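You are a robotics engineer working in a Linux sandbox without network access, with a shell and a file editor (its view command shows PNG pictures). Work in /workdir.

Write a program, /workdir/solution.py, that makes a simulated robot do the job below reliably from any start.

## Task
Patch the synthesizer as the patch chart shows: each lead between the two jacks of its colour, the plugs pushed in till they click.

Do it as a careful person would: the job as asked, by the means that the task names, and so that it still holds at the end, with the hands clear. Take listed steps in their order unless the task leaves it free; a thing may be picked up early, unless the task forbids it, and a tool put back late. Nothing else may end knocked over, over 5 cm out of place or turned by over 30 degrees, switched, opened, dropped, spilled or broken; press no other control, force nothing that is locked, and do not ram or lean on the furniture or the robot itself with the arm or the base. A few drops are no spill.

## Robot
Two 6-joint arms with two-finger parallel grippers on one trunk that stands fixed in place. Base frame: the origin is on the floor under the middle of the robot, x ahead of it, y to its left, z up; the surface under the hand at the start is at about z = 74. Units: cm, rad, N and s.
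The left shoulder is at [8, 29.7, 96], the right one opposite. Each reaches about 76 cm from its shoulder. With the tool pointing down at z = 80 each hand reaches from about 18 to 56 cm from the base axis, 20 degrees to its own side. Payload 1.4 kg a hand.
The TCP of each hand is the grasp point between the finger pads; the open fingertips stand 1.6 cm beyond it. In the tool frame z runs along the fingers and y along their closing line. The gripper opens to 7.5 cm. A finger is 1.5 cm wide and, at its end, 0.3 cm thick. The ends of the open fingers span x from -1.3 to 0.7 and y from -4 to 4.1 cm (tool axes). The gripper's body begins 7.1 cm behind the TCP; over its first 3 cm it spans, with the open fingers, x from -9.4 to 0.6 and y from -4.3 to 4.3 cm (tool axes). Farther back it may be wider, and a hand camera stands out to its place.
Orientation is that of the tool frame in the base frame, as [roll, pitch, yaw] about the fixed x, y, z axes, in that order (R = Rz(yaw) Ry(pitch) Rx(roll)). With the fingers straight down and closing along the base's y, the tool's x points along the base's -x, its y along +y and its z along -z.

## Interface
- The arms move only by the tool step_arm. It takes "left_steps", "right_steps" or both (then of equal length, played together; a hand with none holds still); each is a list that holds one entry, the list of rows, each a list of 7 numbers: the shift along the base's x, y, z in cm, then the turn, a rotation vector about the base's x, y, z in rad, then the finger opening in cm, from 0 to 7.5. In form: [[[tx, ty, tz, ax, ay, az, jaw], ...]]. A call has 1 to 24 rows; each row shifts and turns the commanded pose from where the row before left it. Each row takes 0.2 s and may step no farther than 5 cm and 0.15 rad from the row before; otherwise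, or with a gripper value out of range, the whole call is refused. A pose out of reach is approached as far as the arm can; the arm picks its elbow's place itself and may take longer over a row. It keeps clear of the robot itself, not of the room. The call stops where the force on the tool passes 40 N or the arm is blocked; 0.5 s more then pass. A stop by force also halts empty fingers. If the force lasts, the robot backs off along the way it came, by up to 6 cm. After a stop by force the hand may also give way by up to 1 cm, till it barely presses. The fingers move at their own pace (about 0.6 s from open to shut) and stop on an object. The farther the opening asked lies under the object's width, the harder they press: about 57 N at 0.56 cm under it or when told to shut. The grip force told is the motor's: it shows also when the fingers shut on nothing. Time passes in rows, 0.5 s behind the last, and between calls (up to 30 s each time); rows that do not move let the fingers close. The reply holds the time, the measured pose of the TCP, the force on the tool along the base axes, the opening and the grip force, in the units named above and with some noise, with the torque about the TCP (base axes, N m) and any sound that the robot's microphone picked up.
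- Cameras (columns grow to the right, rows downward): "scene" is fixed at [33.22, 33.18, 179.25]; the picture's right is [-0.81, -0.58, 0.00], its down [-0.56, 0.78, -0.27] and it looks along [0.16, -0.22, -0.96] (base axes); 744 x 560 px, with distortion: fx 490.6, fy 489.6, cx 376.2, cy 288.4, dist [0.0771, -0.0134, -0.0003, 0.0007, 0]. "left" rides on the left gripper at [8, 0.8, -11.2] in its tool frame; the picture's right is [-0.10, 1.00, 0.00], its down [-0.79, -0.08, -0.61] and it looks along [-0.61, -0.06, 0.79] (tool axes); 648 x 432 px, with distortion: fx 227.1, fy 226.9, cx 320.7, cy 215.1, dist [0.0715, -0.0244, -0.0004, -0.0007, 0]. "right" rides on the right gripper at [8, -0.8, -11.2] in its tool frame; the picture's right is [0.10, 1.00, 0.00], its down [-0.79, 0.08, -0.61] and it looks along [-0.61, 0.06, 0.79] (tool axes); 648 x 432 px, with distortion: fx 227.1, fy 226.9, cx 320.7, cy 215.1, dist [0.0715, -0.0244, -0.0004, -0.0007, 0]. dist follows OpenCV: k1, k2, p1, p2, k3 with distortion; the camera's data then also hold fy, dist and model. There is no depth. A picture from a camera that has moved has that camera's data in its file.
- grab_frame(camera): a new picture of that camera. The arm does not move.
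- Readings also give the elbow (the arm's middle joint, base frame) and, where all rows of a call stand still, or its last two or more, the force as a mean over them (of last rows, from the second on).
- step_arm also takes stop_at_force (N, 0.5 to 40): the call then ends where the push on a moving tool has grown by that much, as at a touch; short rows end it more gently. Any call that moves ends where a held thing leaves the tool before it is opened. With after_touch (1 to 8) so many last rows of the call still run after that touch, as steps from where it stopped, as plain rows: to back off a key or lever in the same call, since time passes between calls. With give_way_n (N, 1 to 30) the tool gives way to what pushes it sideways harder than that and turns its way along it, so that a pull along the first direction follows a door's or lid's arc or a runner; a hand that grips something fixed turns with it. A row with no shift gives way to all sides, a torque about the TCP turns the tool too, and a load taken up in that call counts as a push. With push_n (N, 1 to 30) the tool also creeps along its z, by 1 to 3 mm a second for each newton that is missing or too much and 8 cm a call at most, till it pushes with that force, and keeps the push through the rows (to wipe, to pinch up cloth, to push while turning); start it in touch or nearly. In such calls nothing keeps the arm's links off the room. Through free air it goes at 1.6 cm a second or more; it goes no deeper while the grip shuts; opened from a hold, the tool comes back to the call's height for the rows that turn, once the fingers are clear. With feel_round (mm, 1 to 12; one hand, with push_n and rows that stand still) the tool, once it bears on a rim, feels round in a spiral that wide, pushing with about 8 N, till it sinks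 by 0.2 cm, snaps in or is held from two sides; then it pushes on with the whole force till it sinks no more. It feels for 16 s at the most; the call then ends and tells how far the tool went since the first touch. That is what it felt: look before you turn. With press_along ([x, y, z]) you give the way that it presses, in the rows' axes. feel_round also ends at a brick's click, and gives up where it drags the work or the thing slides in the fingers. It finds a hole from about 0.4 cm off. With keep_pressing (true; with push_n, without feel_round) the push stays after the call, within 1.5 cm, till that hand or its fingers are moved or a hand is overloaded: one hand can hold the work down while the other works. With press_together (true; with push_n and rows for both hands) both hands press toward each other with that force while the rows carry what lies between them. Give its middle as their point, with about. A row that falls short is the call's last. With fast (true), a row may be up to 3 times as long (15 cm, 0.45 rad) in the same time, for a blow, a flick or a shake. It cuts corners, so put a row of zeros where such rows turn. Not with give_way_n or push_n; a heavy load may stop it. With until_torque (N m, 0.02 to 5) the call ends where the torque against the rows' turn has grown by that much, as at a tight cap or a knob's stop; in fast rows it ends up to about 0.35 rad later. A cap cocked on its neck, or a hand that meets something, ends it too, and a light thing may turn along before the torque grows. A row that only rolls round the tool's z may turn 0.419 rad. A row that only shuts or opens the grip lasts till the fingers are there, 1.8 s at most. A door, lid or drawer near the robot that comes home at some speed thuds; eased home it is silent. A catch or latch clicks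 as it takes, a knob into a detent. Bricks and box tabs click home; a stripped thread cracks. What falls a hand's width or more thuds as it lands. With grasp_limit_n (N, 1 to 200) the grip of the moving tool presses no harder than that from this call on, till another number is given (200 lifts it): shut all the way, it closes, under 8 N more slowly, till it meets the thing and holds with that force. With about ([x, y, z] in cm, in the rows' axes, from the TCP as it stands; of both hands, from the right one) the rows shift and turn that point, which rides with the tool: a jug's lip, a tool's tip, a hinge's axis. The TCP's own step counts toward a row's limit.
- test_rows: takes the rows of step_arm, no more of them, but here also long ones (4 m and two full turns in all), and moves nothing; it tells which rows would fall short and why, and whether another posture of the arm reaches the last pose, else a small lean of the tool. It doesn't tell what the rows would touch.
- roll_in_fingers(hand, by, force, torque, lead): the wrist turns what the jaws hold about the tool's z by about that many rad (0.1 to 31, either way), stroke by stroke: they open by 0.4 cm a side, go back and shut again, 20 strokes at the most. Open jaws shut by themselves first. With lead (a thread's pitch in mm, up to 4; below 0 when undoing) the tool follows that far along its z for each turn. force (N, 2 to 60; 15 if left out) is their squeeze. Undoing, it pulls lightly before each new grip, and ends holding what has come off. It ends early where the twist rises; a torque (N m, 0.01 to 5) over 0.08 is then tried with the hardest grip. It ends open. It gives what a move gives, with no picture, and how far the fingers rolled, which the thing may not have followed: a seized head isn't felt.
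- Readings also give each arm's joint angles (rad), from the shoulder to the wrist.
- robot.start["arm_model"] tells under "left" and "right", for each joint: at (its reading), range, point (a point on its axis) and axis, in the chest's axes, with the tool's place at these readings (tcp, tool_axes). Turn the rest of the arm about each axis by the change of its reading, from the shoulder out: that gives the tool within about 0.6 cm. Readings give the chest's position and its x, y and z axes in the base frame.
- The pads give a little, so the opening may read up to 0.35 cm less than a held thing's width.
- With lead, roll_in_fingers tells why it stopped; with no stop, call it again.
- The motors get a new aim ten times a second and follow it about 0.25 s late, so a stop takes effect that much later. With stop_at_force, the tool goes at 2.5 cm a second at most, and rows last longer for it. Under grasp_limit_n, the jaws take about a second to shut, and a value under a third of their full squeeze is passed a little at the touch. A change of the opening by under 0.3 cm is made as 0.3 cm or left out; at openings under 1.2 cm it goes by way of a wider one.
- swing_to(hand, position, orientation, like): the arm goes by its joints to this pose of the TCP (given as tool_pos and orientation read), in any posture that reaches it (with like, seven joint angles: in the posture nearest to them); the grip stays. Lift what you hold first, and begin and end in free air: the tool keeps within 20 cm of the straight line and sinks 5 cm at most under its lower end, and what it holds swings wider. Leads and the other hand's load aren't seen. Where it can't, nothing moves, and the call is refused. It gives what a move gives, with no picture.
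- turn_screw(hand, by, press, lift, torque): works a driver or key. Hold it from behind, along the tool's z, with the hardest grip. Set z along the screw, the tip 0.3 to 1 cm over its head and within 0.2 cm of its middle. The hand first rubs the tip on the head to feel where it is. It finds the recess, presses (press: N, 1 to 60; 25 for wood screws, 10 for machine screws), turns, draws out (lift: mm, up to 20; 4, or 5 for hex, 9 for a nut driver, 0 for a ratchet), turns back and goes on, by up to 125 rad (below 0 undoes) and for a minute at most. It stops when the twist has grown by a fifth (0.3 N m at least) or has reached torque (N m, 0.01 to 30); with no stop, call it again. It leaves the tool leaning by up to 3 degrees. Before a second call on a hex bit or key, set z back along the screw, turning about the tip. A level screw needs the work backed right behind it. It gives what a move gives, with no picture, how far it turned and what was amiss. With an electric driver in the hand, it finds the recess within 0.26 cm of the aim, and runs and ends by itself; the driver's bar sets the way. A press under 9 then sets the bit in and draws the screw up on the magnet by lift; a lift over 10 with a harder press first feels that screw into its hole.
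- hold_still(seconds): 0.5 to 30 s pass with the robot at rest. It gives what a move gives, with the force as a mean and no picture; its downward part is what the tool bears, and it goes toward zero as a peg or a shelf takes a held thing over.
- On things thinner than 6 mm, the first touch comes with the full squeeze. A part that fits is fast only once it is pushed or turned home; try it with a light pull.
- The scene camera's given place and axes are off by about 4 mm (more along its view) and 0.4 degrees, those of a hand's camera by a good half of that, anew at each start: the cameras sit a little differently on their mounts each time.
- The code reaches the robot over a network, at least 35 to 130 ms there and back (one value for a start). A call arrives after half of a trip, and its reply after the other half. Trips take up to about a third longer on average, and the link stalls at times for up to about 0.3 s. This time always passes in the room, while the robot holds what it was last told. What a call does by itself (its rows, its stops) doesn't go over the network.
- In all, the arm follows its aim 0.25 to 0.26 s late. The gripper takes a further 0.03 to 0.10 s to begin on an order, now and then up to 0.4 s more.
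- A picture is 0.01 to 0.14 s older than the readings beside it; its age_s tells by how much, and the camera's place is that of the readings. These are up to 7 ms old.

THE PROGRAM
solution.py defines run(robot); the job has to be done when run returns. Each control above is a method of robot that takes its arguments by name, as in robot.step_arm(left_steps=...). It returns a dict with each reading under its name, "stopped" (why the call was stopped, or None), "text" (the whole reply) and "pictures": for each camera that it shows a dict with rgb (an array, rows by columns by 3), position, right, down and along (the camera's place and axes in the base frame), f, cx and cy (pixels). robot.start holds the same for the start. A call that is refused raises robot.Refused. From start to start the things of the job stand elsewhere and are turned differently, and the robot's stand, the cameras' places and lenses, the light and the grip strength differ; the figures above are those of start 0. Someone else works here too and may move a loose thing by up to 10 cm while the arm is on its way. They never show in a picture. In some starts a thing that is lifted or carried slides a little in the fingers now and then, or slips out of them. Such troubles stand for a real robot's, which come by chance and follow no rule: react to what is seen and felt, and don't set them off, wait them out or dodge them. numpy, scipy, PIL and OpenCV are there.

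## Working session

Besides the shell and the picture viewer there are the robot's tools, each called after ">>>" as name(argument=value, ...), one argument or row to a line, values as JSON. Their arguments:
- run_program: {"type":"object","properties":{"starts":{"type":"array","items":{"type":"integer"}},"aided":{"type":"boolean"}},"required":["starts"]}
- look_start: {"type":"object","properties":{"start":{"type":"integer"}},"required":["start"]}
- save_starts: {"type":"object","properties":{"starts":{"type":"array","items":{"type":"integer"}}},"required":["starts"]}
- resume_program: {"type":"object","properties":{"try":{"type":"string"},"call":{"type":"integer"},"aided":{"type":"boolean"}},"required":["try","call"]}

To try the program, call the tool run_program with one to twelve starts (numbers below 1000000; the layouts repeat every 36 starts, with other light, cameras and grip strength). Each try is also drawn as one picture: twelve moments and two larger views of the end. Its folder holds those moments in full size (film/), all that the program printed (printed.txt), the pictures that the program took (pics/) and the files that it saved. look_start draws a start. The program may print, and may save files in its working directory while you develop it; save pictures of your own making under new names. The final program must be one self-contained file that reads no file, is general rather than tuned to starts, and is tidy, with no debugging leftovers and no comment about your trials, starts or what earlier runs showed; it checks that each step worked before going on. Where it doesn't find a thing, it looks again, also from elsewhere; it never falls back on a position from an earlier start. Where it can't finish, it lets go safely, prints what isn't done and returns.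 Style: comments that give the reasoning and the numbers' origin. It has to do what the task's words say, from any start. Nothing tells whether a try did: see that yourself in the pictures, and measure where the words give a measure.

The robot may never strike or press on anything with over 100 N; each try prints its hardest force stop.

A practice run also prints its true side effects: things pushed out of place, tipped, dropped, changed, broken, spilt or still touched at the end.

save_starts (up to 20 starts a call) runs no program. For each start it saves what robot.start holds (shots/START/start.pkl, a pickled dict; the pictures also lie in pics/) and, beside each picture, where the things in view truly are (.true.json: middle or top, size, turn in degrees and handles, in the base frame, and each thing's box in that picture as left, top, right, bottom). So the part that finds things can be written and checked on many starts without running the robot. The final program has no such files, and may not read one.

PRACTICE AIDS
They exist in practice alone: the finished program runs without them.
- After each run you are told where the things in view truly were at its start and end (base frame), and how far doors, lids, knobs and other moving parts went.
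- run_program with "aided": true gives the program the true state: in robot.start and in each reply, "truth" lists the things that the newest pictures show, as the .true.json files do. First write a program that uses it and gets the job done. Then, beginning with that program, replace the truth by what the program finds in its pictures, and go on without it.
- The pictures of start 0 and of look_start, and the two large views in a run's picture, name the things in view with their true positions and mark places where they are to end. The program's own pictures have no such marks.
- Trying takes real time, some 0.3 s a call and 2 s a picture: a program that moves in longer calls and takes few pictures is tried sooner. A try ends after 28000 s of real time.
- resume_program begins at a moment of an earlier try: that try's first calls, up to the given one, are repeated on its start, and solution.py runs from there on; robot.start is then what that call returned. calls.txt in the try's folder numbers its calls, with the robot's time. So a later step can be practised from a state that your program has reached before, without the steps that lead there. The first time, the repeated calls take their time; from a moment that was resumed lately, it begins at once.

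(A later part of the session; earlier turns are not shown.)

View /workdir/v/a.jpg

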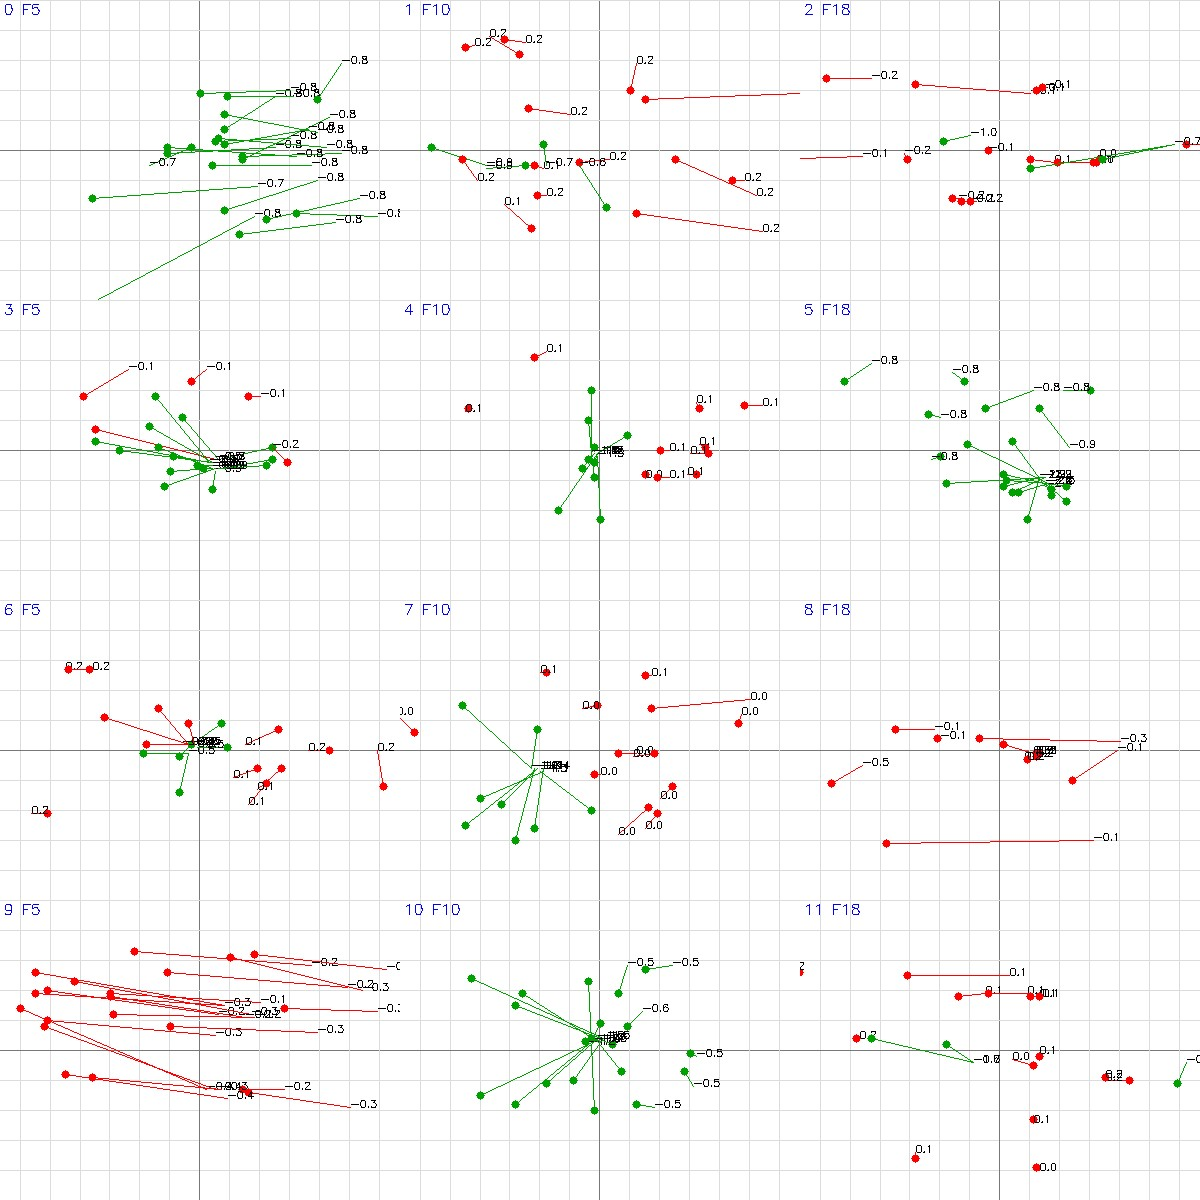

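```bash
cd /workdir; for s in 0 1 2 3 4 5 6 7 8 9 10 11; do echo $s $(grep -m1 PECK runs/025_start$s/log.txt) $(grep -m1 ^slide runs/025_start$s/log.txt); done; for s in 0 5 10; do grep -B14 -A2 "^taken" runs/025_start$s/log.txt | grep -v grab | cut -c1-200; done;  grep -B14 -A2 -m1 "^taken" runs/024_start5/log.txt | grep -v grab | cut -c1-200
```

```text
0 PECK 5 [ 0. -0.] [-0.03 0.01 0.39] [-0.17 -0.05 -0.72] 2.0 2 slide 1.07 [-0.31 0.03 -0.21]
1 PECK 10 [0. 0.] [-0.07 -0.04 0.4 ] [ 0.03 -0.03 0.25] 2.0 10 slide 1.0 [-0.06 0.05 -0.05]
2 PECK 18 [-0. -0.] [ 0.1 -0.03 0.57] [ 0.18 -0.04 0.05] 2.0 14 slide 1.14 [-0.08 0.05 -0.06]
3 PECK 5 [-0. -0.] [-0.09 -0.02 0.6 ] [ 0.03 -0.04 -0.91] 1.9 2 slide 1.12 [-0.03 -0.04 -0.02]
4 PECK 10 [0. 0.] [-0.02 0.01 0.59] [-0.03 -0.01 -1.41] 2.0 4 slide 1.15 [0.09 0.15 0.07]
5 PECK 18 [0. 0.] [0.04 0.03 0.53] [ 0.15 -0.12 -2.41] 1.8 5 slide 1.15 [-0.39 -0.13 -0.26]
6 PECK 5 [ 0. -0.] [0.07 0.09 0.61] [-0.03 0.02 -0.79] 1.9 2 slide 1.08 [0.12 0.16 0.09]
7 PECK 10 [0. 0.] [ 0.06 -0.01 0.59] [ 0.12 -0.01 0.04] 2.0 9 slide 0.87 [-0.07 0.11 -0.03]
8 PECK 18 [-0. 0.] [0.01 0.02 0.55] [ 0.11 -0.01 0.27] 2.0 15 slide 1.05 [-0.07 -0.04 -0.05]
9 PECK 5 [ 0. -0.] [ 0.14 -0.13 0.36] [ 0.28 -0.13 -0.17] 1.9 4 slide 1.07 [-0.11 -0.02 -0.07]
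10 PECK 10 [ 0. -0.] [ 0.07 -0.07 0.56] [-0.01 0.03 -1.45] 2.1 3 slide 1.07 [-0.31 0.08 -0.21]
11 PECK 18 [-0. -0.] [ 0.13 -0.02 0.47] [ 0.13 -0.01 0.08] 2.0 16 slide 1.14 [ 0.07 -0.01 0.05]
caught 0.49
STATE green 25 [('left', 'pin'), ('right', 'across')] t 43.6 real 106
  #26 47.6 l:[42.53, 0.39, 123.41] F[0.8, -0.4, -2.2] w0.49 r:[38.05, -6.95, 105.16] F[-2.2, -2.6, -1.4] w1.25  
  #27 48.9 r:[38.06, -6.89, 105.2] F[0.9, 0.2, 1.4] w3.95  
  #28 50.1 r:[30.96, -12.38, 107.26] F[-2.2, -0.3, -3.9] w3.95  
STATE green 28 [('left', 'pin'), ('right', None)] t 50.1 real 129
  #29 52.2 l:[42.53, 0.4, 123.44] F[0.5, -0.7, -1.5] w0.49 r:[31.09, -6.13, 130.31] F[1.2, 0.1, 0.3] w3.34  
in holder 1.24 [-3.35  0.22  1.88] [-3.7  -0.    2.13] [ 0.89  0.02 -0.46] [ 0.87  0.   -0.5 ]
  #31 54.1 r:[39.54, -5.88, 128.45] F[-2.4, -1.4, -3.2] w3.34  
in holder 1.19 [-3.14  0.01  1.7 ] [-3.7  -0.    2.13] [ 0.89  0.01 -0.46] [ 0.87  0.   -0.5 ]
  #33 56.1 r:[41.78, -2.5, 125.31] F[-0.1, -1.2, 1.4] w3.34  
  #34 57.3 r:[41.77, -2.47, 125.26] F[-0.7, -0.8, 1.1] w1.25  
taken 1.25 [ 2.05 -0.    4.83] [ 0.47 -0.    0.88] [1.99 0.   4.77]
  #35 58.5 l:[42.45, 0.41, 123.53] F[0.5, -0.3, -1.0] w3.0  
  #36 59.9 l:[39.98, 7.97, 123.62] F[1.8, -1.7, 1.4] w3.0  
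STATE yellow 22 [('left', 'across'), ('right', 'pin')] t 38.4 real 93
  #23 42.6 l:[37.82, 6.49, 104.9] F[-3.6, 2.0, -1.7] w1.24 r:[42.72, -1.01, 122.82] F[1.1, 0.7, -0.6] w0.51  
  #24 44.2 l:[37.8, 6.49, 104.92] F[0.0, -0.5, 0.8] w4.05  
  #25 45.4 l:[30.77, 11.73, 107.05] F[1.2, -0.8, 1.4] w4.05  
STATE yellow 25 [('left', None), ('right', 'pin')] t 45.4 real 114
  #26 47.3 l:[30.79, 5.79, 129.8] F[1.1, 2.0, -4.6] w3.45 r:[42.72, -1.0, 122.94] F[0.0, -0.8, -1.0] w0.51  
in holder 1.24 [-3.3  -0.17  2.49] [-3.74 -0.    2.05] [ 0.88 -0.03 -0.47] [ 0.88 -0.   -0.48]
  #28 49.2 l:[39.14, 6.61, 128.06] F[-0.8, 1.0, -0.2] w3.45  
in holder 1.16 [-3.33  0.35  2.25] [-3.74 -0.    2.05] [ 0.87 -0.01 -0.5 ] [ 0.88 -0.   -0.48]
  #30 51.1 l:[40.97, 3.11, 125.08] F[-0.7, 0.5, 2.3] w3.45  
  #31 51.9 l:[41.08, 3.2, 124.96] F[0.5, 0.0, 2.3] w3.45  
  #32 53.0 l:[41.09, 3.1, 124.93] F[2.5, 0.6, 2.0] w1.27  
taken 1.27 [1.91 0.   4.89] [0.45 0.   0.89] [1.9  0.   4.81]
  #33 54.1 r:[42.75, -1.03, 123.02] F[-1.4, -0.5, -0.8] w3.01  
  #34 55.5 r:[39.76, -8.34, 122.91] F[2.3, 0.5, 3.3] w3.01  
STATE pink 23 [('left', 'pin'), ('right', 'across')] t 41.9 real 107
  #24 46.2 l:[41.16, -0.49, 123.01] F[-0.6, -0.2, -4.1] w0.49 r:[37.62, -7.86, 102.96] F[-3.9, -1.8, -1.3] w1.22  
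  #25 47.5 r:[37.6, -7.84, 102.94] F[0.6, 1.3, 0.3] w4.03  
  #26 48.7 r:[30.06, -12.91, 105.31] F[0.0, -2.7, -2.0] w4.03  
STATE pink 26 [('left', 'pin'), ('right', None)] t 48.7 real 133
  #27 50.8 l:[41.15, -0.49, 123.01] F[0.5, -0.1, -1.1] w0.49 r:[31.13, -6.78, 128.28] F[0.3, -1.8, -3.5] w3.42  
in holder 1.07 [-3.01 -0.36  2.55] [-3.77 -0.    1.92] [ 0.9   0.   -0.44] [ 0.89 -0.   -0.45]
  #29 52.9 r:[39.34, -7.83, 125.66] F[0.7, 0.8, 2.9] w3.42  
in holder 0.99 [-2.86 -0.6   2.35] [-3.77 -0.    1.92] [ 0.89  0.03 -0.45] [ 0.89 -0.   -0.45]
  #31 54.9 r:[41.51, -4.28, 122.45] F[-0.1, 0.0, 1.4] w3.42  
  #32 55.8 r:[41.56, -4.1, 122.37] F[-1.9, -2.1, -2.3] w3.42  
  #33 57.0 r:[41.6, -3.97, 122.48] F[-0.2, -1.2, -0.3] w1.28  
taken 1.28 [ 1.63 -0.    4.93] [ 0.42 -0.    0.91] [1.73 0.   4.89]
  #34 58.3 l:[41.14, -0.52, 123.14] F[1.2, -0.6, 0.3] w2.99  
  #35 59.7 l:[38.01, 6.9, 123.11] F[3.3, -1.9, 1.8] w2.99  
STATE yellow 22 [('left', 'across'), ('right', 'pin')] t 38.0 real 98
  #23 42.2 l:[37.81, 6.51, 104.85] F[-2.1, 1.2, -0.2] w1.24 r:[42.78, -1.05, 122.91] F[2.3, 1.0, 1.1] w0.51  
  #24 43.4 l:[37.87, 6.5, 104.89] F[0.0, -0.4, 0.7] w4.05  
  #25 44.6 l:[30.76, 11.77, 106.93] F[2.1, -1.5, 2.5] w4.05  
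STATE yellow 25 [('left', None), ('right', 'pin')] t 44.6 real 121
  #26 46.6 l:[30.79, 5.86, 129.8] F[0.7, 3.1, -5.3] w3.45 r:[42.78, -1.05, 122.9] F[0.9, 0.9, -0.7] w0.51  
in holder 1.25 [-3.44 -0.15  2.73] [-3.8  -0.    2.02] [ 0.89 -0.01 -0.46] [ 0.89  0.   -0.46]
  #28 48.4 l:[39.3, 6.89, 128.18] F[-2.4, 0.0, -4.3] w3.45  
in holder 1.21 [-4.06  0.5   2.72] [-3.8  -0.    2.02] [ 0.89  0.   -0.46] [ 0.89  0.   -0.46]
  #30 50.1 l:[40.68, 3.82, 125.35] F[-0.1, 0.0, 1.3] w3.45  
  #31 50.9 l:[40.78, 3.75, 125.22] F[-1.4, 0.5, -1.5] w3.45  
  #32 52.0 l:[40.8, 3.69, 125.09] F[-2.7, 0.4, -0.2] w1.27  
taken 1.27 [1.89 0.   4.78] [0.45 0.   0.89] [1.9  0.   4.81]
  #33 53.2 r:[42.75, -1.06, 123.0] F[2.4, 1.2, 1.8] w2.99  
  #34 54.7 r:[39.57, -8.25, 122.97] F[-0.6, -1.4, -4.2] w2.99  
```

```bash
cd /workdir && ls && wc -l src/*.py && cat build.sh && cat src/a_geom.py src/e_rig.py
```

```text
__pycache__
build.sh
cal0.pkl
cal1.pkl
cal10.pkl
cal11.pkl
cal17.pkl
cal2.pkl
cal21.pkl
cal3.pkl
cal30.pkl
cal34.pkl
cal4.pkl
cal5.pkl
cal6.pkl
cal7.pkl
cal8.pkl
cal9.pkl
core.py
crop.py
data
dbg.py
dry.py
ev.sh
ins.py
lg.sh
old
pics
runs
sheet.py
shots
show.py
solution.py
src
start0
synths.pkl
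t10.py
t11.py
t12.py
t13.py
t14.py
t15.py
t3.py
t6.py
t7.py
t8.py
t9.py
v
x1.py
x2.py
x3.py
x4.py
zs.py
  196 src/a_geom.py
  155 src/b_panel.py
  158 src/c_plug.py
   80 src/d_chart.py
   75 src/d_table.py
  161 src/e_rig.py
  118 src/f_calib.py
  171 src/g_plan.py
  446 src/h_job.py
 1560 total
#!/bin/bash
cd /workdir; cat src/[a-z]_*.py > core.py; python3 -m py_compile core.py
import time

import numpy as np
import cv2
from scipy.optimize import least_squares
from scipy.spatial.transform import Rotation

cv2.setNumThreads(1)
rad = np.radians
log = print
trace = mark = lambda *a: None

# ---------------------------------------------------------------- geometry

UP = np.array([0., 0., 1.])
SIDE = {'left': 1, 'right': -1}
OTHER = {'left': 'right', 'right': 'left'}
TABLE = 74.0
FINGERS_DOWN = np.diag([-1., 1., -1.])


def unit(v):
    v = np.asarray(v, float)
    return v / np.maximum(np.linalg.norm(v, axis=-1, keepdims=True), 1e-9)


def norm(v):
    return float(np.linalg.norm(v))


def turn(v):
    return cv2.Rodrigues(np.asarray(v, float))[0]


def turn_vector(R):
    return Rotation.from_matrix(R).as_rotvec()


def rot_x(a):
    c, s = np.cos(a), np.sin(a)
    return np.array([[1, 0, 0], [0, c, -s], [0, s, c]])


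def rot_y(a):
    c, s = np.cos(a), np.sin(a)
    return np.array([[c, 0, s], [0, 1, 0], [-s, 0, c]])


def rot_z(a):
    c, s = np.cos(a), np.sin(a)
    return np.array([[c, -s, 0], [s, c, 0], [0, 0, 1]])


def level(heading):
    return np.array([np.cos(heading), np.sin(heading), 0.])


def angle(a, b):
    return float(np.arccos(np.clip(unit(a) @ unit(b), -1, 1)))


def tool(heading, lean):
    """Fingers leaning from straight down toward the heading, the camera on the low side."""
    return rot_z(heading) @ rot_y(-lean) @ FINGERS_DOWN


class Pose:
    def __init__(self, p, R):
        self.p, self.R = np.asarray(p, float), R

    def __mul__(self, other):
        return Pose(self.at(other.p), self.R @ other.R)

    def inverse(self):
        return Pose(-self.R.T @ self.p, self.R.T)

    def at(self, local):
        return np.asarray(local, float) @ self.R.T + self.p

    def local(self, point):
        return (np.asarray(point, float) - self.p) @ self.R

    def shifted(self, d):
        return Pose(self.p + d, self.R)

    def nudged(self, x):
        return Pose(self.p + x[:3], turn(x[3:]) @ self.R)

    def to(self, other):
        return np.r_[other.p - self.p, turn_vector(other.R @ self.R.T)]


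SAME = Pose(np.zeros(3), np.eye(3))


def placed(R, local, point):
    """The tool pose of orientation R that has its point `local` at `point`."""
    return Pose(point - R @ np.asarray(local, float), R)


# ---------------------------------------------------------------- the arms
# Link lengths and joint ranges are those of robot.start["arm_model"].

LIMITS = np.array([[-2.58, 3.02], [-1.53, 2.05], [0.45, 3.05],
                   [-1.535, 1.535], [0.04, 3.10], [-2.059, 2.059]])
WRIST_TO_TCP = np.array([4.4, 0., 16.63])


def shoulder(hand):
    return np.array([6., 30. * SIDE[hand], 96.])


def bearing(hand, point):
    d = point - shoulder(hand)
    return float(np.arctan2(d[1], d[0]))


def forward(hand, q):
    """The tool's pose and the points shoulder, elbow, end of forearm, wrist."""
    s = SIDE[hand]
    R = rot_z(-s * q[0])
    top = shoulder(hand) + R @ [2, 0, 0]
    R = R @ rot_y(q[1])
    elbow = top + R @ [0, 0, 26.4]
    R = R @ rot_y(q[2] - np.pi / 2)
    fore = elbow + R @ [24.5, 0, 6]
    R = R @ rot_y(q[3] - np.pi / 2)
    wrist = fore + R @ [0, 0, -7.4]
    R = R @ rot_x(s * (q[4] - np.pi / 2)) @ FINGERS_DOWN @ rot_z(-s * q[5])
    return Pose(wrist + R @ WRIST_TO_TCP, R), np.array([top, elbow, fore, wrist])


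def joints(hand, pose):
    """Elbow-up joint angles; out of reach, the elbow comes out beyond its limit."""
    s = SIDE[hand]
    w = pose.p - pose.R @ WRIST_TO_TCP - shoulder(hand)
    swing = np.arctan2(w[1], w[0])
    R = rot_z(-swing) @ pose.R
    side = np.arcsin(np.clip(R[1, 2], -1, 1))
    pitch = np.arctan2(-R[0, 2], -R[2, 2])
    M = (rot_y(pitch) @ rot_x(side) @ FINGERS_DOWN).T @ R
    u, v = np.hypot(w[0], w[1]) - 2 + 7.4 * np.sin(pitch), w[2] + 7.4 * np.cos(pitch)
    upper, fore = 26.4, np.hypot(24.5, 6)
    bend = np.arccos(np.clip((u * u + v * v - upper ** 2 - fore ** 2) / (2 * upper * fore), -1, 1))
    q2 = np.arctan2(u, v) - np.arctan2(fore * np.sin(bend), upper + fore * np.cos(bend))
    q3 = bend + np.arctan2(6, 24.5)
    return np.array([-s * swing, q2, q3, pitch - q2 - q3 + np.pi, np.pi / 2 + s * side,
                     -s * np.arctan2(M[1, 0], M[0, 0])])


def leeway(q):
    return float(np.minimum(q - LIMITS[:, 0], LIMITS[:, 1] - q).min())


# ---------------------------------------------------------------- pictures

class View:
    """A picture with its camera's model and pose (x right, y down, z along)."""

    def __init__(self, picture, pose=None):
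        self.picture = picture
        self.rgb = picture['rgb']
        self.hand = None
        axes = np.array([picture['right'], picture['down'], picture['along']], float).T
        self.pose = pose or Pose(picture['position'], Rotation.from_matrix(axes).as_matrix())
        self.f = np.array([picture['f'], picture.get('fy', picture['f'])])
        self.c = np.array([picture['cx'], picture['cy']])
        self.dist = np.array(picture.get('dist', np.zeros(5)), float)

    def moved(self, pose):
        view = object.__new__(View)
        view.__dict__.update(self.__dict__, pose=pose)
        return view

    def pixel(self, points):
        d = self.pose.local(points)
        z = np.maximum(d[..., 2], 1e-3)
        x, y = d[..., 0] / z, d[..., 1] / z
        k1, k2, p1, p2, k3 = self.dist
        r = np.minimum(x * x + y * y, 3.)    # the lens model holds only inside the picture
        g = 1 + r * (k1 + r * (k2 + r * k3))
        return np.stack([x * g + 2 * p1 * x * y + p2 * (r + 2 * x * x),
                         y * g + p1 * (r + 2 * y * y) + 2 * p2 * x * y], -1) * self.f + self.c

    def inside(self, uv, border=2):
        h, w = self.rgb.shape[:2]
        return ((uv[..., 0] >= border) & (uv[..., 0] < w - border)
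                & (uv[..., 1] >= border) & (uv[..., 1] < h - border))

    def plan(self, frame, corner, size, scale, image=None):
        """The plane z = 0 of a frame as a map: x up, y to the left, from its top left corner."""
        rows, cols = np.mgrid[:int(round(size[0] * scale)), :int(round(size[1] * scale))]
        local = np.stack([corner[0] - (rows + .5) / scale, corner[1] - (cols + .5) / scale,
                          np.zeros(rows.shape)], -1)
        uv = np.clip(self.pixel(frame.at(local)), -9, 9999).astype(np.float32)
        return cv2.remap(self.rgb if image is None else image, uv[..., 0], uv[..., 1], cv2.INTER_LINEAR)


# ---------------------------------------------------------------- the robot

class Trouble(Exception):
    """A step did not work; the caller sorts things out and tries again."""


class Hand:
    def __init__(self, name, start):
        self.name = name
        self.offsets = np.zeros(6)    # true joint angles minus those read
        self.read(start)
        self.command = self.reading
        self.jaw = 7.5
        self.given_mount = self.reading.inverse() * View(start['pictures'][name]).pose
        self.mount = self.given_mount
        self.drift = SAME             # what is left of the pose's error, as last seen on the panel
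        self.plug = None              # the held plug, in the tool frame
        self.hold = None              # how it is held: 'across', 'pin' or 'barrel'

    def read(self, reply):
        n = self.name
        self.reading = Pose(reply[n + '_tool_pos'],
                            Rotation.from_euler('xyz', reply[n + '_orientation']).as_matrix())
        self.width = reply[n + '_grip_width']
        self.force = np.array(reply.get(n + '_mean force', reply[n + '_ft_force']), float)

    def true(self, reading):
        return forward(self.name, joints(self.name, reading) + self.offsets)[0]

    def angles(self, pose, within_limits=False):
        q = joints(self.name, pose) - self.offsets
        return np.clip(q, LIMITS[:, 0] + 0.01, LIMITS[:, 1] - 0.01) if within_limits else q

    def leeway(self, pose):
        return leeway(self.angles(pose))

    @property
    def pose(self):
        return self.true(self.reading)

    @property
    def aim(self):
        return self.true(self.command)


def pace(rows, gently):
    """Each row's share of a way, less at the start and the stop."""
    t = (np.arange(rows) + .5) / rows
    speed = np.sin(np.pi * t) ** 2 if gently else np.minimum(1, 4.5 * np.minimum(t, 1 - t))
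    return speed / speed.sum()


class Rig:
    """Moves the hands by their true poses and takes pictures with their true camera poses."""

    def __init__(self, robot):
        self.robot = robot
        self.hands = {name: Hand(name, robot.start) for name in SIDE}
        self.scene_pose = View(robot.start['pictures']['scene']).pose
        self.grey = dict.fromkeys(robot.start['pictures'], (0., 0.1))    # each camera's white balance
        self.heard = ''

    def note(self, reply):
        for hand in self.hands.values():
            hand.read(reply)
        self.heard = str(reply.get('heard', ''))
        self.short = any('out of reach' in key for key in reply)
        self.stopped = reply['stopped']
        return reply

    def send(self, paths, **options):
        """Plays true poses, one a row, for one or both hands. True if all rows were played."""
        count = len(next(iter(paths.values())))
        for first in range(0, count, 24):
            steps = {}
            for hand, path in paths.items():
                rows = []
                for pose in path[first:first + 24]:
                    command = forward(hand.name, hand.angles(pose, True))[0]
                    step = hand.command.to(command)
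                    step *= min(1, 4.95 / max(norm(step[:3]), 1e-9), 0.148 / max(norm(step[3:]), 1e-9))
                    hand.command = hand.command.nudged(step)
                    rows.append([*map(float, step), float(hand.jaw)])
                steps[hand.name + '_steps'] = [rows]
            self.note(self.robot.step_arm(**steps, **options))
            cut = bool(self.stopped or self.short)
            for hand in paths:
                if cut or 'push_n' in options or norm(hand.command.p - hand.reading.p) > 1.5:
                    hand.command = hand.reading
            if cut:
                return False
        return True

    def move(self, goals, speed=20., straight=True, gently=False, bows=None, **options):
        """Goes to the goals {hand: pose} at a mean speed in cm/s, on straight lines or by the joints,
        bowed aside by bows {hand: shift}. Gently, each call starts and stops smoothly and lasts
        three swings of a hanging plug."""
        ways = {hand: self.way(hand, hand.aim, goal, straight, (bows or {}).get(hand, np.zeros(3)))
                for hand, goal in goals.items()}
        peak, rows = 2. if gently else 1.3, 1
        for way in ways.values():
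            poses = [way(t) for t in np.linspace(0, 1, 9)]
            steps = np.array([a.to(b) for a, b in zip(poses, poses[1:])])
            length, swing = 8 * np.linalg.norm(steps.reshape(-1, 2, 3), axis=2).max(0)
            rows = max(rows, int(np.ceil(max(length / (0.2 * speed), peak * length / 4.8, peak * swing / 0.14))))
        calls = -(-rows // 24)
        rows = max(-(-rows // calls), 18 if gently else 1)
        shares = np.cumsum(pace(rows, gently))
        return all(self.send({hand: [way((k + t) / calls) for t in shares] for hand, way in ways.items()},
                             **options) for k in range(calls))

    def go(self, goals, **options):
        if not self.move(goals, **options):
            raise Trouble(f'a move fell short ({self.stopped or "out of reach"})')

    @staticmethod
    def way(hand, start, goal, straight, bow):
        """The pose at each share of the way: on a line where the arm can follow it, else by the joints."""
        if hand.leeway(goal) < 0.01:
            raise Trouble(f'the {hand.name} hand cannot reach {np.round(goal.p)}')
        step = start.to(goal)
        a, b = joints(hand.name, start), joints(hand.name, goal)

        def line(t):
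            return start.nudged(step * t).shifted(4 * t * (1 - t) * bow)

        def arc(t):
            pose = forward(hand.name, a + (b - a) * t)[0].shifted(4 * t * (1 - t) * bow)
            return forward(hand.name, hand.angles(pose, True) + hand.offsets)[0]

        if straight and all(hand.leeway(line(t)) > 0.01 for t in np.linspace(0.1, 0.9, 9)):
            return line
        return arc

    def settle(self, hand, goal, within=0.12, tries=2):
        """Friction leaves the hand short of its aim: aims beyond by what is missing."""
        for _ in range(tries):
            error = hand.pose.to(goal)
            if norm(error[:3]) < within:
                break
            self.send({hand: [hand.aim.nudged(0.8 * error)]})

    def grip(self, hand, jaw, **options):
        hand.jaw = jaw
        self.send({hand: [hand.aim] * 2}, **options)

    def wait(self, seconds):
        self.note(self.robot.hold_still(seconds=float(np.clip(seconds, 0.5, 30))))

    def look(self, hand=None):
        name = hand.name if hand else 'scene'
        view = View(self.robot.grab_frame(camera=name)['pictures'][name])
        view.grey = self.grey[name]
        if hand is None:
            return view.moved(self.scene_pose)
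        view.hand, view.jaw = hand, hand.width
        view.reading = view.pose * hand.given_mount.inverse()
        view.tool = hand.true(view.reading)
        return view.moved(view.tool * hand.mount)
```

```bash
cd /workdir && cat src/h_job.py
```

```text
# ---------------------------------------------------------------- the job

ON_BARREL, ON_PIN = (1.05, 1.5), (0.25, 0.7)    # openings read with a barrel or a pin in the fingers
SURE = 0.88                                     # plugs rate 0.95 or more, look-alikes less than this


def made_out(colour, rating):
    """For a plug that is known to be near. The white one has only its outline to go by."""
    return rating > (0.42 if colour == 'white' else 0.65)


def between(value, limits):
    return limits[0] < value < limits[1]


class Job:
    def __init__(self, rig):
        self.rig = rig
        self.hands = list(rig.hands.values())
        self.panel = self.chart = None
        self.patch = {}     # colour: its two jacks
        self.seated = {}    # jack: the colour of the plug that has clicked into it
        self.searches = self.troubles = 0
        self.doubted = False    # whether the plug to be pushed in has to be measured again

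    def other(self, hand):
        return self.rig.hands[OTHER[hand.name]]

    def spot(self, jack):
        return self.panel.at(jack_place(jack))

    def lean_for(self, hand, colour):
        return needed_lean(hand, [self.spot(jack) for jack in self.patch[colour]])

    def inserters(self, colour):
        """The hands that reach both jacks without leaning far, else the one that leans less."""
        leans = {hand: self.lean_for(hand, colour) for hand in self.hands}
        return [hand for hand in self.hands if leans[hand] <= max(rad(33), min(leans.values()))]

    def release(self, hand, jaw):
        self.rig.grip(hand, jaw)
        hand.plug = hand.hold = None

    def check_holds(self):
        if any(hand.hold and hand.width < ON_PIN[0] for hand in self.hands):
            raise Trouble('a plug has slipped out of the fingers')

    def back_off(self, hand, distance):
        self.rig.go({hand: hand.aim.shifted(-distance * hand.aim.R[:, 2])}, speed=12)

    # ------------------------------------------------------------ the chart

    def read_patch(self):
        for x, z, lean in ((-2, 28, 45), (-6, 30, 50), (2, 26, 55)):
            for hand in sorted(self.hands, key=lambda hand: -SIDE[hand.name] * self.panel.p[1]):
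                pose = Pose(self.panel.p + [x, 0, z], tool(0, rad(lean)))
                if hand.leeway(pose) < 0.05:
                    continue
                self.rig.move({hand: pose}, speed=30, straight=False)
                view = self.rig.look(hand)
                park(self.rig)
                score, self.chart = search_chart(view, self.panel)
                patch = read_chart(view, self.chart) if score > 0.4 else None
                if patch:
                    return patch
        raise Trouble('the chart cannot be read')

    # ------------------------------------------------------------ picking a lead up

    def lying(self, view, colour, centre, size):
        found = lying_plugs(view, colour, centre, size, outlines(view, self.panel, self.chart))
        log('lying', colour, [(round(r, 2), p.middle) for r, p in found[:4]])
        return [plug for rating, plug in found if rating > SURE]

    def best_pick(self, plugs, hands, preferred):
        def room(points):
            return room_for(points, self.panel, self.chart, self.seated)

        plans = [(*plan_pick(hand, plug, room), hand, plug) for hand in hands for plug in plugs]
        plans = [plan for plan in plans if plan[1]]
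        return min(plans, key=lambda plan: plan[0] + 1.5 * (plan[2] not in preferred))[1:] if plans else None

    def search_lead(self, colour):
        """A plan for picking the lead up, from the scene camera or else from the hands' cameras."""
        stands = [None] + [(hand, *at) for at in ((32, 24, 0), (42, 24, 18), (36, 6, 5)) for hand in self.hands]
        for k in range(len(stands)):
            stand = stands[(k + self.searches) % len(stands)]
            park(self.rig, *[hand for hand in self.hands if not stand or hand is not stand[0]])
            if stand:
                self.rig.go({stand[0]: lookout(*stand)}, speed=30, straight=False)
            plugs = self.lying(self.rig.look(stand and stand[0]), colour, np.array([46, self.panel.p[1]]), 90)
            plan = self.best_pick(plugs, self.hands, self.inserters(colour))
            if plan:
                self.searches += k + 1    # should this come to nothing, the next search begins elsewhere
                return plan
        raise Trouble('no plug is to be seen within reach')

    def pick(self, colour):
        """Takes a plug off the table, across its barrel, and lifts the lead clear."""
        rig = self.rig
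        pose, hand, plug = self.search_lead(colour)
        park(rig, self.other(hand))
        hand.jaw = PICK_JAW
        above = pose.shifted(-PICK_BACK * pose.R[:, 2])
        rig.go({hand: above}, straight=False, bows={hand: 12 * UP})
        for _ in range(4):
            plugs = self.lying(rig.look(hand), colour, plug.middle, 28)
            same = [seen for seen in plugs if norm(seen.middle - plug.middle) < 2]
            plan = self.best_pick(same, [hand], []) or self.best_pick(plugs, [hand], [])
            if not plan:
                raise Trouble('the plug is not where it was seen')
            pose, _, plug = plan
            change, above = above.to(pose.shifted(-PICK_BACK * pose.R[:, 2])), pose.shifted(-PICK_BACK * pose.R[:, 2])
            if norm(change[:3]) < 2.5 and norm(change[3:]) < 0.45:
                break
            rig.go({hand: above}, speed=12)
        near = pose.shifted(-2.5 * pose.R[:, 2])
        rig.go({hand: near}, speed=10)
        rig.settle(hand, near, 0.2)
        rig.go({hand: hand.aim.shifted(pose.p - hand.pose.p)}, speed=4)
        rig.grip(hand, 0)
        log('picked', hand.width, hand.pose.local(plug.middle))
        if not between(hand.width, ON_BARREL):
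            self.release(hand, PICK_JAW)
            raise Trouble('the fingers missed the barrel')
        hand.plug, hand.hold = flat(plug.under(hand.pose.inverse())), 'across'
        self.searches = 0
        self.back_off(hand, 4)

    def lift(self, hand):
        """Straight up, till the free plug is above the patched cables."""
        heading = bearing(hand.name, hand.pose.p)
        out = np.clip(norm((hand.pose.p - shoulder(hand.name))[:2]), 36, 58)
        self.rig.go({hand: Pose(shoulder(hand.name) + out * level(heading) + 34 * UP, tool(heading, rad(95)))})

    # ------------------------------------------------------------ regripping in the air

    def locate(self, views, colour, guess, doubt, tries=5000):
        plug, rating = fit_plug([Sight(view, colour, guess.middle) for view in views], guess, doubt, tries)
        log('locate', round(rating, 2), plug.tip, plug.way)
        trace(views, [(plug, rating)] * len(views), guess)
        if not made_out(colour, rating):
            raise Trouble('the hanging plug is not to be seen')
        return plug

    def await_rest(self, hand, colour, plug):
        """Waits till the hanging plug swings by no more than a millimetre or two; gives a picture of it."""
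        for _ in range(4):
            views = []
            for _ in range(3):
                views.append(self.rig.look(hand))
                time.sleep(0.25)    # a swing takes about a second
            places = np.array([self.locate([view], colour, plug, doubts([1.2, 1.2, 0], [0, 0, 0]), 1500).middle
                               for view in views])
            swing = np.linalg.norm(places - places.mean(0), axis=1).max()
            log('swing', swing)
            if swing < 0.15:
                return views[-1]
            self.rig.wait(SWING_DECAY * np.log(swing / 0.1))
            if swing < 0.5:
                break
        return self.rig.look(hand)

    def catch(self, holder, colour):
        """The other hand catches the plug that hangs from the holder, by its pin."""
        rig, hand = self.rig, self.other(holder)
        # After a miss the holder turns and the catcher looks from another height.
        twist, lean = ((0, 84), (0.7, 100), (-0.7, 110))[self.troubles % 3]
        pose = offering(holder, twist)
        plug = Plug(hanging(holder.plug.under(pose)) + 2.5 * UP, -UP)    # a kinked cable hangs higher
        headings = bearing(hand.name, plug.middle) + SIDE[hand.name] * np.array([0.25, -0.6])
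        hand.jaw = 5
        if holder.pose.p[2] < 120:
            self.lift(holder)
        rig.go({holder: pose, hand: facing(hand, plug.middle, 27, headings[0], lean)}, gently=True)
        views = [rig.look(hand)]
        rig.go({hand: facing(hand, plug.middle, 27, headings[1], lean)}, straight=False)
        views.append(rig.look(hand))
        plug = self.locate(views, colour, plug, doubts([2.5, 2.5, 2], [0.35, 0.35, 0]), 20000)
        # Those views give the tilt. The arm's errors cancel only in views from near the grip.
        pose = plan_catch(hand, plug)
        stands = [pose * Pose(at, np.eye(3)) for at in CATCH_STANDS[hand.name]]
        rig.go({hand: stands[0]}, speed=15)
        views = [self.await_rest(hand, colour, plug)]
        rig.go({hand: stands[1]}, speed=10)
        views.append(rig.look(hand))
        seen = self.locate(views, colour, plug, doubts([0.8, 0.8, 0.6], [0.04, 0.04, 0.04]))
        log('moved', (seen.tip - plug.tip) @ pose.R, 'lean', np.degrees(angle(pose.R[:, 2], -UP)))
        pose = pose.shifted(seen.tip - plug.tip)
        rig.go({hand: pose}, speed=6)
        rig.settle(hand, pose, 0.2)
        held = flat(seen.under(hand.pose.inverse()))
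        rig.grip(hand, 0)
        log('caught', hand.width)
        if not between(hand.width, ON_PIN):
            self.release(hand, 5)
            self.back_off(hand, 7)
            raise Trouble('the fingers missed the pin')
        hand.plug, hand.hold = held, 'pin'

    def passing_place(self, taker, colour):
        """High up, where the free plug hangs clear, or above the plug that is in its jack."""
        for jack in self.patch[colour]:
            if jack in self.seated:
                return np.array([max(self.spot(jack)[0], 39), self.spot(jack)[1], PANEL_Z + 21])
        return np.array([41, 3 * SIDE[taker.name], 125.])

    def let_go(self, hand, colour):
        """Lowers the hand's plug to where it will hang from the other hand, and lets it go there."""
        holder = self.other(hand)
        grip = barrel_grip(self.lean_for(hand, colour))
        giving = handover(hand, holder, self.passing_place(hand, colour), grip, holder.plug)[1]
        spot = hanging(holder.plug.under(giving)) + 4 * UP
        heading = bearing(hand.name, spot)
        self.rig.go({holder: giving, hand: placed(tool(heading, rad(75)), hand.plug.middle, spot - level(heading))},
                    bows={hand: -13 * level(heading)})
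        self.release(hand, 4)
        self.rig.go({hand: hand.aim.shifted(-9 * level(heading) + 2 * UP)})

    def take(self, hand, colour):
        """Takes the plug that the other hand holds by the pin: by its barrel, from behind."""
        rig, holder = self.rig, self.other(hand)
        grip = barrel_grip(self.lean_for(hand, colour))
        pose, giving = handover(hand, holder, self.passing_place(hand, colour), grip, holder.plug)
        side, plug = pose.R[:, 1], holder.plug.under(giving)
        hand.jaw = 3.4
        # From straight behind the cable hides the plug in part, so the first look is from the side.
        heading = np.arctan2(plug.way[1], plug.way[0]) + SIDE[hand.name] * rad(35)
        rig.go({hand: facing(hand, plug.middle, 23, heading), holder: giving})
        sights = []
        for back in (5, 0):
            view, guess, axes = rig.look(hand), holder.plug.under(holder.pose), holder.pose.R
            sights.append(Sight(view, colour, guess.middle, (1.8, 8)))
            plug, rating = fit_plug(sights, guess, doubts([0.6, 0.3, 0.6], [0.15, 0.03, 0.15], axes, axes))
            log('in holder', round(rating, 2), holder.pose.local(plug.middle), holder.plug.middle, plug.way @ axes, holder.plug.way)
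            trace([sight.view for sight in sights], [(plug, rating)] * 2, guess)
            if not made_out(colour, rating):
                raise Trouble('the offered plug is not to be seen')
            pose = plug.frame(side) * grip.frame(Y).inverse()
            rig.go({hand: pose.shifted(-back * plug.way)}, speed=12 if back else 5, bows={hand: -0.4 * back * plug.way})
        rig.settle(hand, pose, 0.12)
        held = flat(plug.under(hand.pose.inverse()))
        rig.grip(hand, 0)
        log('taken', hand.width, held.tip, held.way, grip.tip)
        if not between(hand.width, ON_BARREL):
            self.release(hand, 3.4)
            raise Trouble('the fingers missed the barrel')
        hand.plug, hand.hold, self.doubted = held, 'barrel', False
        self.release(holder, 3)
        self.back_off(holder, 8)

    def inspect(self, hand, colour, spot):
        """Shows the held plug to the other hand's camera, above the spot, and fits it to both views."""
        rig, helper = self.rig, self.other(hand)
        place = np.array([max(spot[0], 39), spot[1], PANEL_Z + 23])
        pose = handover(hand, helper, place, hand.plug, pin_grip())[0]
        rig.go({hand: pose, helper: beside(helper, spot, 103)})
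        plug = hand.plug.under(pose)
        heading = np.arctan2(plug.way[1], plug.way[0]) + SIDE[hand.name] * rad(100)
        rig.go({helper: facing(helper, plug.tip, 24, heading)})
        views, guess, axes = [rig.look(hand), rig.look(helper)], hand.plug.under(hand.pose), hand.pose.R
        plug, rating = fit_plug([Sight(view, colour, guess.middle, (0, 3.8)) for view in views], guess,
                                doubts([0.5, 0.1, 0.5], [0.15, 0.02, 0.15], axes, axes))
        trace(views, [(plug, rating)] * len(views), guess)
        log('inspected', round(rating, 2), hand.pose.local(plug.tip), hand.plug.tip, plug.way @ axes, hand.plug.way)
        if made_out(colour, rating):
            hand.plug = flat(plug.under(hand.pose.inverse()))
        rig.go({helper: beside(helper, spot, 103)})

    def slide(self, hand, colour, view):
        """How far the held plug lies from where it is thought to be, across the camera's line of sight."""
        guess = hand.plug.under(view.tool)
        plug, rating = fit_plug([Sight(view, colour, guess.middle, (0, 6.2))], guess,
                                doubts([0.25, 0.25, 0], [0, 0, 0], ray_axes(view, guess.middle)), 500)
        trace([view], [(plug, rating)], guess)
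        log('slide', round(rating, 2), (plug.middle - guess.middle) @ view.tool.R)
        return (plug.middle - guess.middle) @ view.tool.R

    # ------------------------------------------------------------ plugging in

    def panel_view(self, hand):
        """A picture of the hand's camera, its pose set right by the jacks in view."""
        view = self.rig.look(hand)
        seen = fit_panel(view, self.panel, (0.5, 0.02))
        if seen:
            hand.drift = seen[0].pose * view.pose.inverse()
        log('drift', len(seen[1]) if seen else 'no panel', hand.drift.at(hand.pose.p) - hand.pose.p)
        view = view.moved(hand.drift * view.pose)
        view.tool = hand.drift * view.tool
        return view

    def steer(self, hand, view, point):
        """Brings the held plug's tip to the point, by pictures; friction makes it take a few steps."""
        for _ in range(4):
            error = point - view.tool.at(hand.plug.tip)
            log('steer', error)
            if norm(error[:2]) < 0.1 and abs(error[2]) < 0.3:
                break
            self.rig.go({hand: hand.aim.shifted(error)}, speed=4)
            view = self.panel_view(hand)

    def touch(self, hand, colour, spot):
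        """Sets the tip down on the jack. Lying in the panel's plane, it can there be placed by one
        picture; gives that picture and whether the tip is near enough to feel for the hole."""
        self.rig.send({hand: [hand.aim] * 6}, push_n=5, press_along=[0, 0, -1])
        self.check_holds()
        view = self.panel_view(hand)
        guess = hand.plug.under(view.tool)
        height = guess.tip[2] - spot[2]
        guess = Plug(guess.middle - height * UP, guess.way)
        plug, rating = fit_plug([Sight(view, colour, guess.middle, (0, 6.2))], guess,
                                doubts([0.3, 0.3, 0], [0.03, 0.03, 0]), 1500)
        R = rot_z(bearing(hand.name, spot))
        log('touch', round(rating, 2), 'height', round(height, 2), 'model', (guess.tip - spot) @ R, 'seen', (plug.tip - spot) @ R, plug.way @ R)
        trace([view], [(plug, rating)], guess)
        if not made_out(colour, rating) or norm((plug.tip - spot)[:2]) < 0.25:
            return view, True
        hand.plug = plug.under(view.tool.inverse())
        return view, False

    def push_home(self, hand, spot):
        """Feels for the hole and pushes the plug in. True once it has clicked."""
        rig, top = self.rig, hand.pose.p[2]
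        rig.send({hand: [hand.aim] * 2}, push_n=22, feel_round=8, press_along=[0, 0, -1])
        log('pushed', round(top - hand.pose.p[2], 2), ((hand.drift * hand.pose).at(hand.plug.tip) - spot) @ rot_z(bearing(hand.name, spot)), rig.heard)
        if 'snap' in rig.heard:
            return True
        self.check_holds()
        sunk = top - hand.pose.p[2]
        if sunk < 1.2:
            return False
        # The fingertips have met the panel or a cable, or the plug is wedged askew. It stands by
        # itself now, so the fingers take it anew and higher up.
        standing = by_tip(hand.drift.inverse().at(spot - sunk * UP), -UP)
        rig.grip(hand, 2.2)
        pose = hand.pose.shifted(0.6 * UP)
        rig.go({hand: pose}, speed=3)
        rig.settle(hand, pose, 0.15)
        hand.plug = flat(standing.under(hand.pose.inverse()))
        rig.grip(hand, 0)
        self.check_holds()
        rig.send({hand: [hand.aim] * 12}, push_n=28, press_along=[0, 0, -1])
        log('pushed again', round(top - hand.pose.p[2], 2), rig.heard)
        return 'snap' in rig.heard

    def insert(self, hand, colour):
        rig, helper = self.rig, self.other(hand)
        jack = max((jack for jack in self.patch[colour] if jack not in self.seated),
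                   key=lambda jack: norm(self.spot(jack) - shoulder(hand.name)))
        spot, heading = self.spot(jack), bearing(hand.name, self.spot(jack))
        if hand.pose.p[2] > 125:
            rig.go({hand: Pose(spot + 45 * UP - 4 * level(heading), tool(heading, rad(80))), helper: beside(helper, spot, 113)})
            rig.go({hand: placed(tool(heading, rad(50)), hand.plug.tip, spot + 17 * UP), helper: beside(helper, spot, 103)})
        elif self.doubted:
            self.inspect(hand, colour, spot)
        aside = beside(helper, spot, 96) if helper.hold else beside(helper, spot + 12 * SIDE[helper.name] * Y, 106)
        rig.go({hand: upright(hand, hand.plug, spot + 9 * UP), helper: aside})
        hand.drift = SAME
        rig.go({hand: upright(hand, hand.plug, spot + 2.5 * UP)}, speed=10)
        view = self.panel_view(hand)
        if norm(self.slide(hand, colour, view)) > 0.4 and not self.doubted:
            self.doubted = True
            raise Trouble('the plug has shifted in the fingers')
        for _ in range(2):
            for _ in range(3):
                self.steer(hand, view, spot + 0.5 * UP)
                view, near = self.touch(hand, colour, spot)
                if near:
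                    break
            if self.push_home(hand, spot):
                self.seated[jack], self.doubted = colour, False
                self.release(hand, 2.8)
                rig.go({hand: hand.aim.shifted(7 * UP)}, speed=10)
                return
            rig.go({hand: upright(hand, hand.plug, spot + 2 * UP)}, speed=5)
            view = self.panel_view(hand)
        self.doubted = True
        raise Trouble(f'the plug does not click into {jack_name(jack)}')

    def unplug(self, colour):
        """Draws a lead's first plug again: its second one can be caught only while it hangs."""
        rig, hand = self.rig, self.inserters(colour)[0]
        jack = next(jack for jack in self.patch[colour] if jack in self.seated)
        grip, spot = barrel_grip(self.lean_for(hand, colour)), self.spot(jack) - PIN_LENGTH * UP
        park(rig, self.other(hand))
        hand.jaw, hand.plug = 3, grip
        rig.go({hand: upright(hand, grip, spot + 20 * UP)}, straight=False, bows={hand: 8 * UP})
        rig.go({hand: upright(hand, grip, spot + 6 * UP)})
        hand.drift = SAME
        self.panel_view(hand)
        pose = upright(hand, grip, hand.drift.inverse().at(spot))
        rig.go({hand: pose}, speed=5)
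        rig.settle(hand, pose, 0.15)
        rig.grip(hand, 0)
        if not between(hand.width, ON_BARREL):
            self.release(hand, 3)
            raise Trouble('the fingers missed the barrel')
        hand.hold = 'barrel'
        del self.seated[jack]
        rig.go({hand: hand.aim.shifted(7 * UP)}, speed=3)

    # ------------------------------------------------------------ one lead

    def step(self, colour):
        """Does what comes next for this lead, going by what the hands hold."""
        self.check_holds()
        holds = {hand.hold: hand for hand in self.hands}
        busy = [hand for hand in self.hands if hand.hold]
        first_in = any(jack in self.seated for jack in self.patch[colour])
        inserters = self.inserters(colour)
        if not busy:
            (self.unplug if first_in else self.pick)(colour)
        elif 'barrel' in holds and (first_in or 'pin' in holds):
            self.insert(holds['barrel'], colour)
        elif len(busy) == 2:
            self.let_go(holds.get('across') or inserters[0], colour)
        elif 'pin' in holds and (first_in or holds[None] in inserters):
            self.take(holds[None], colour)
        else:
            self.catch(busy[0], colour)

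    def recover(self):
        """Finds out what the hands still hold and takes them clear of the work."""
        rig = self.rig
        rig.wait(1)
        for hand in self.hands:
            if not (hand.hold and hand.width > ON_PIN[0]):
                self.release(hand, max(hand.jaw, 3))
            pose = hand.pose.shifted(np.clip(93 - hand.pose.p[2], 0, 9) * UP)
            if hand.pose.p[2] < 92 and hand.leeway(pose) > 0.02:
                rig.move({hand: pose}, speed=8)

    def patch_lead(self, colour):
        self.troubles = 0
        while not all(jack in self.seated for jack in self.patch[colour]):
            try:
                mark(self, colour)
                self.step(colour)
            except Trouble as trouble:
                print(f'{colour} lead: {trouble}')
                self.troubles += 1
                if self.troubles > 4:
                    raise
                self.recover()
```

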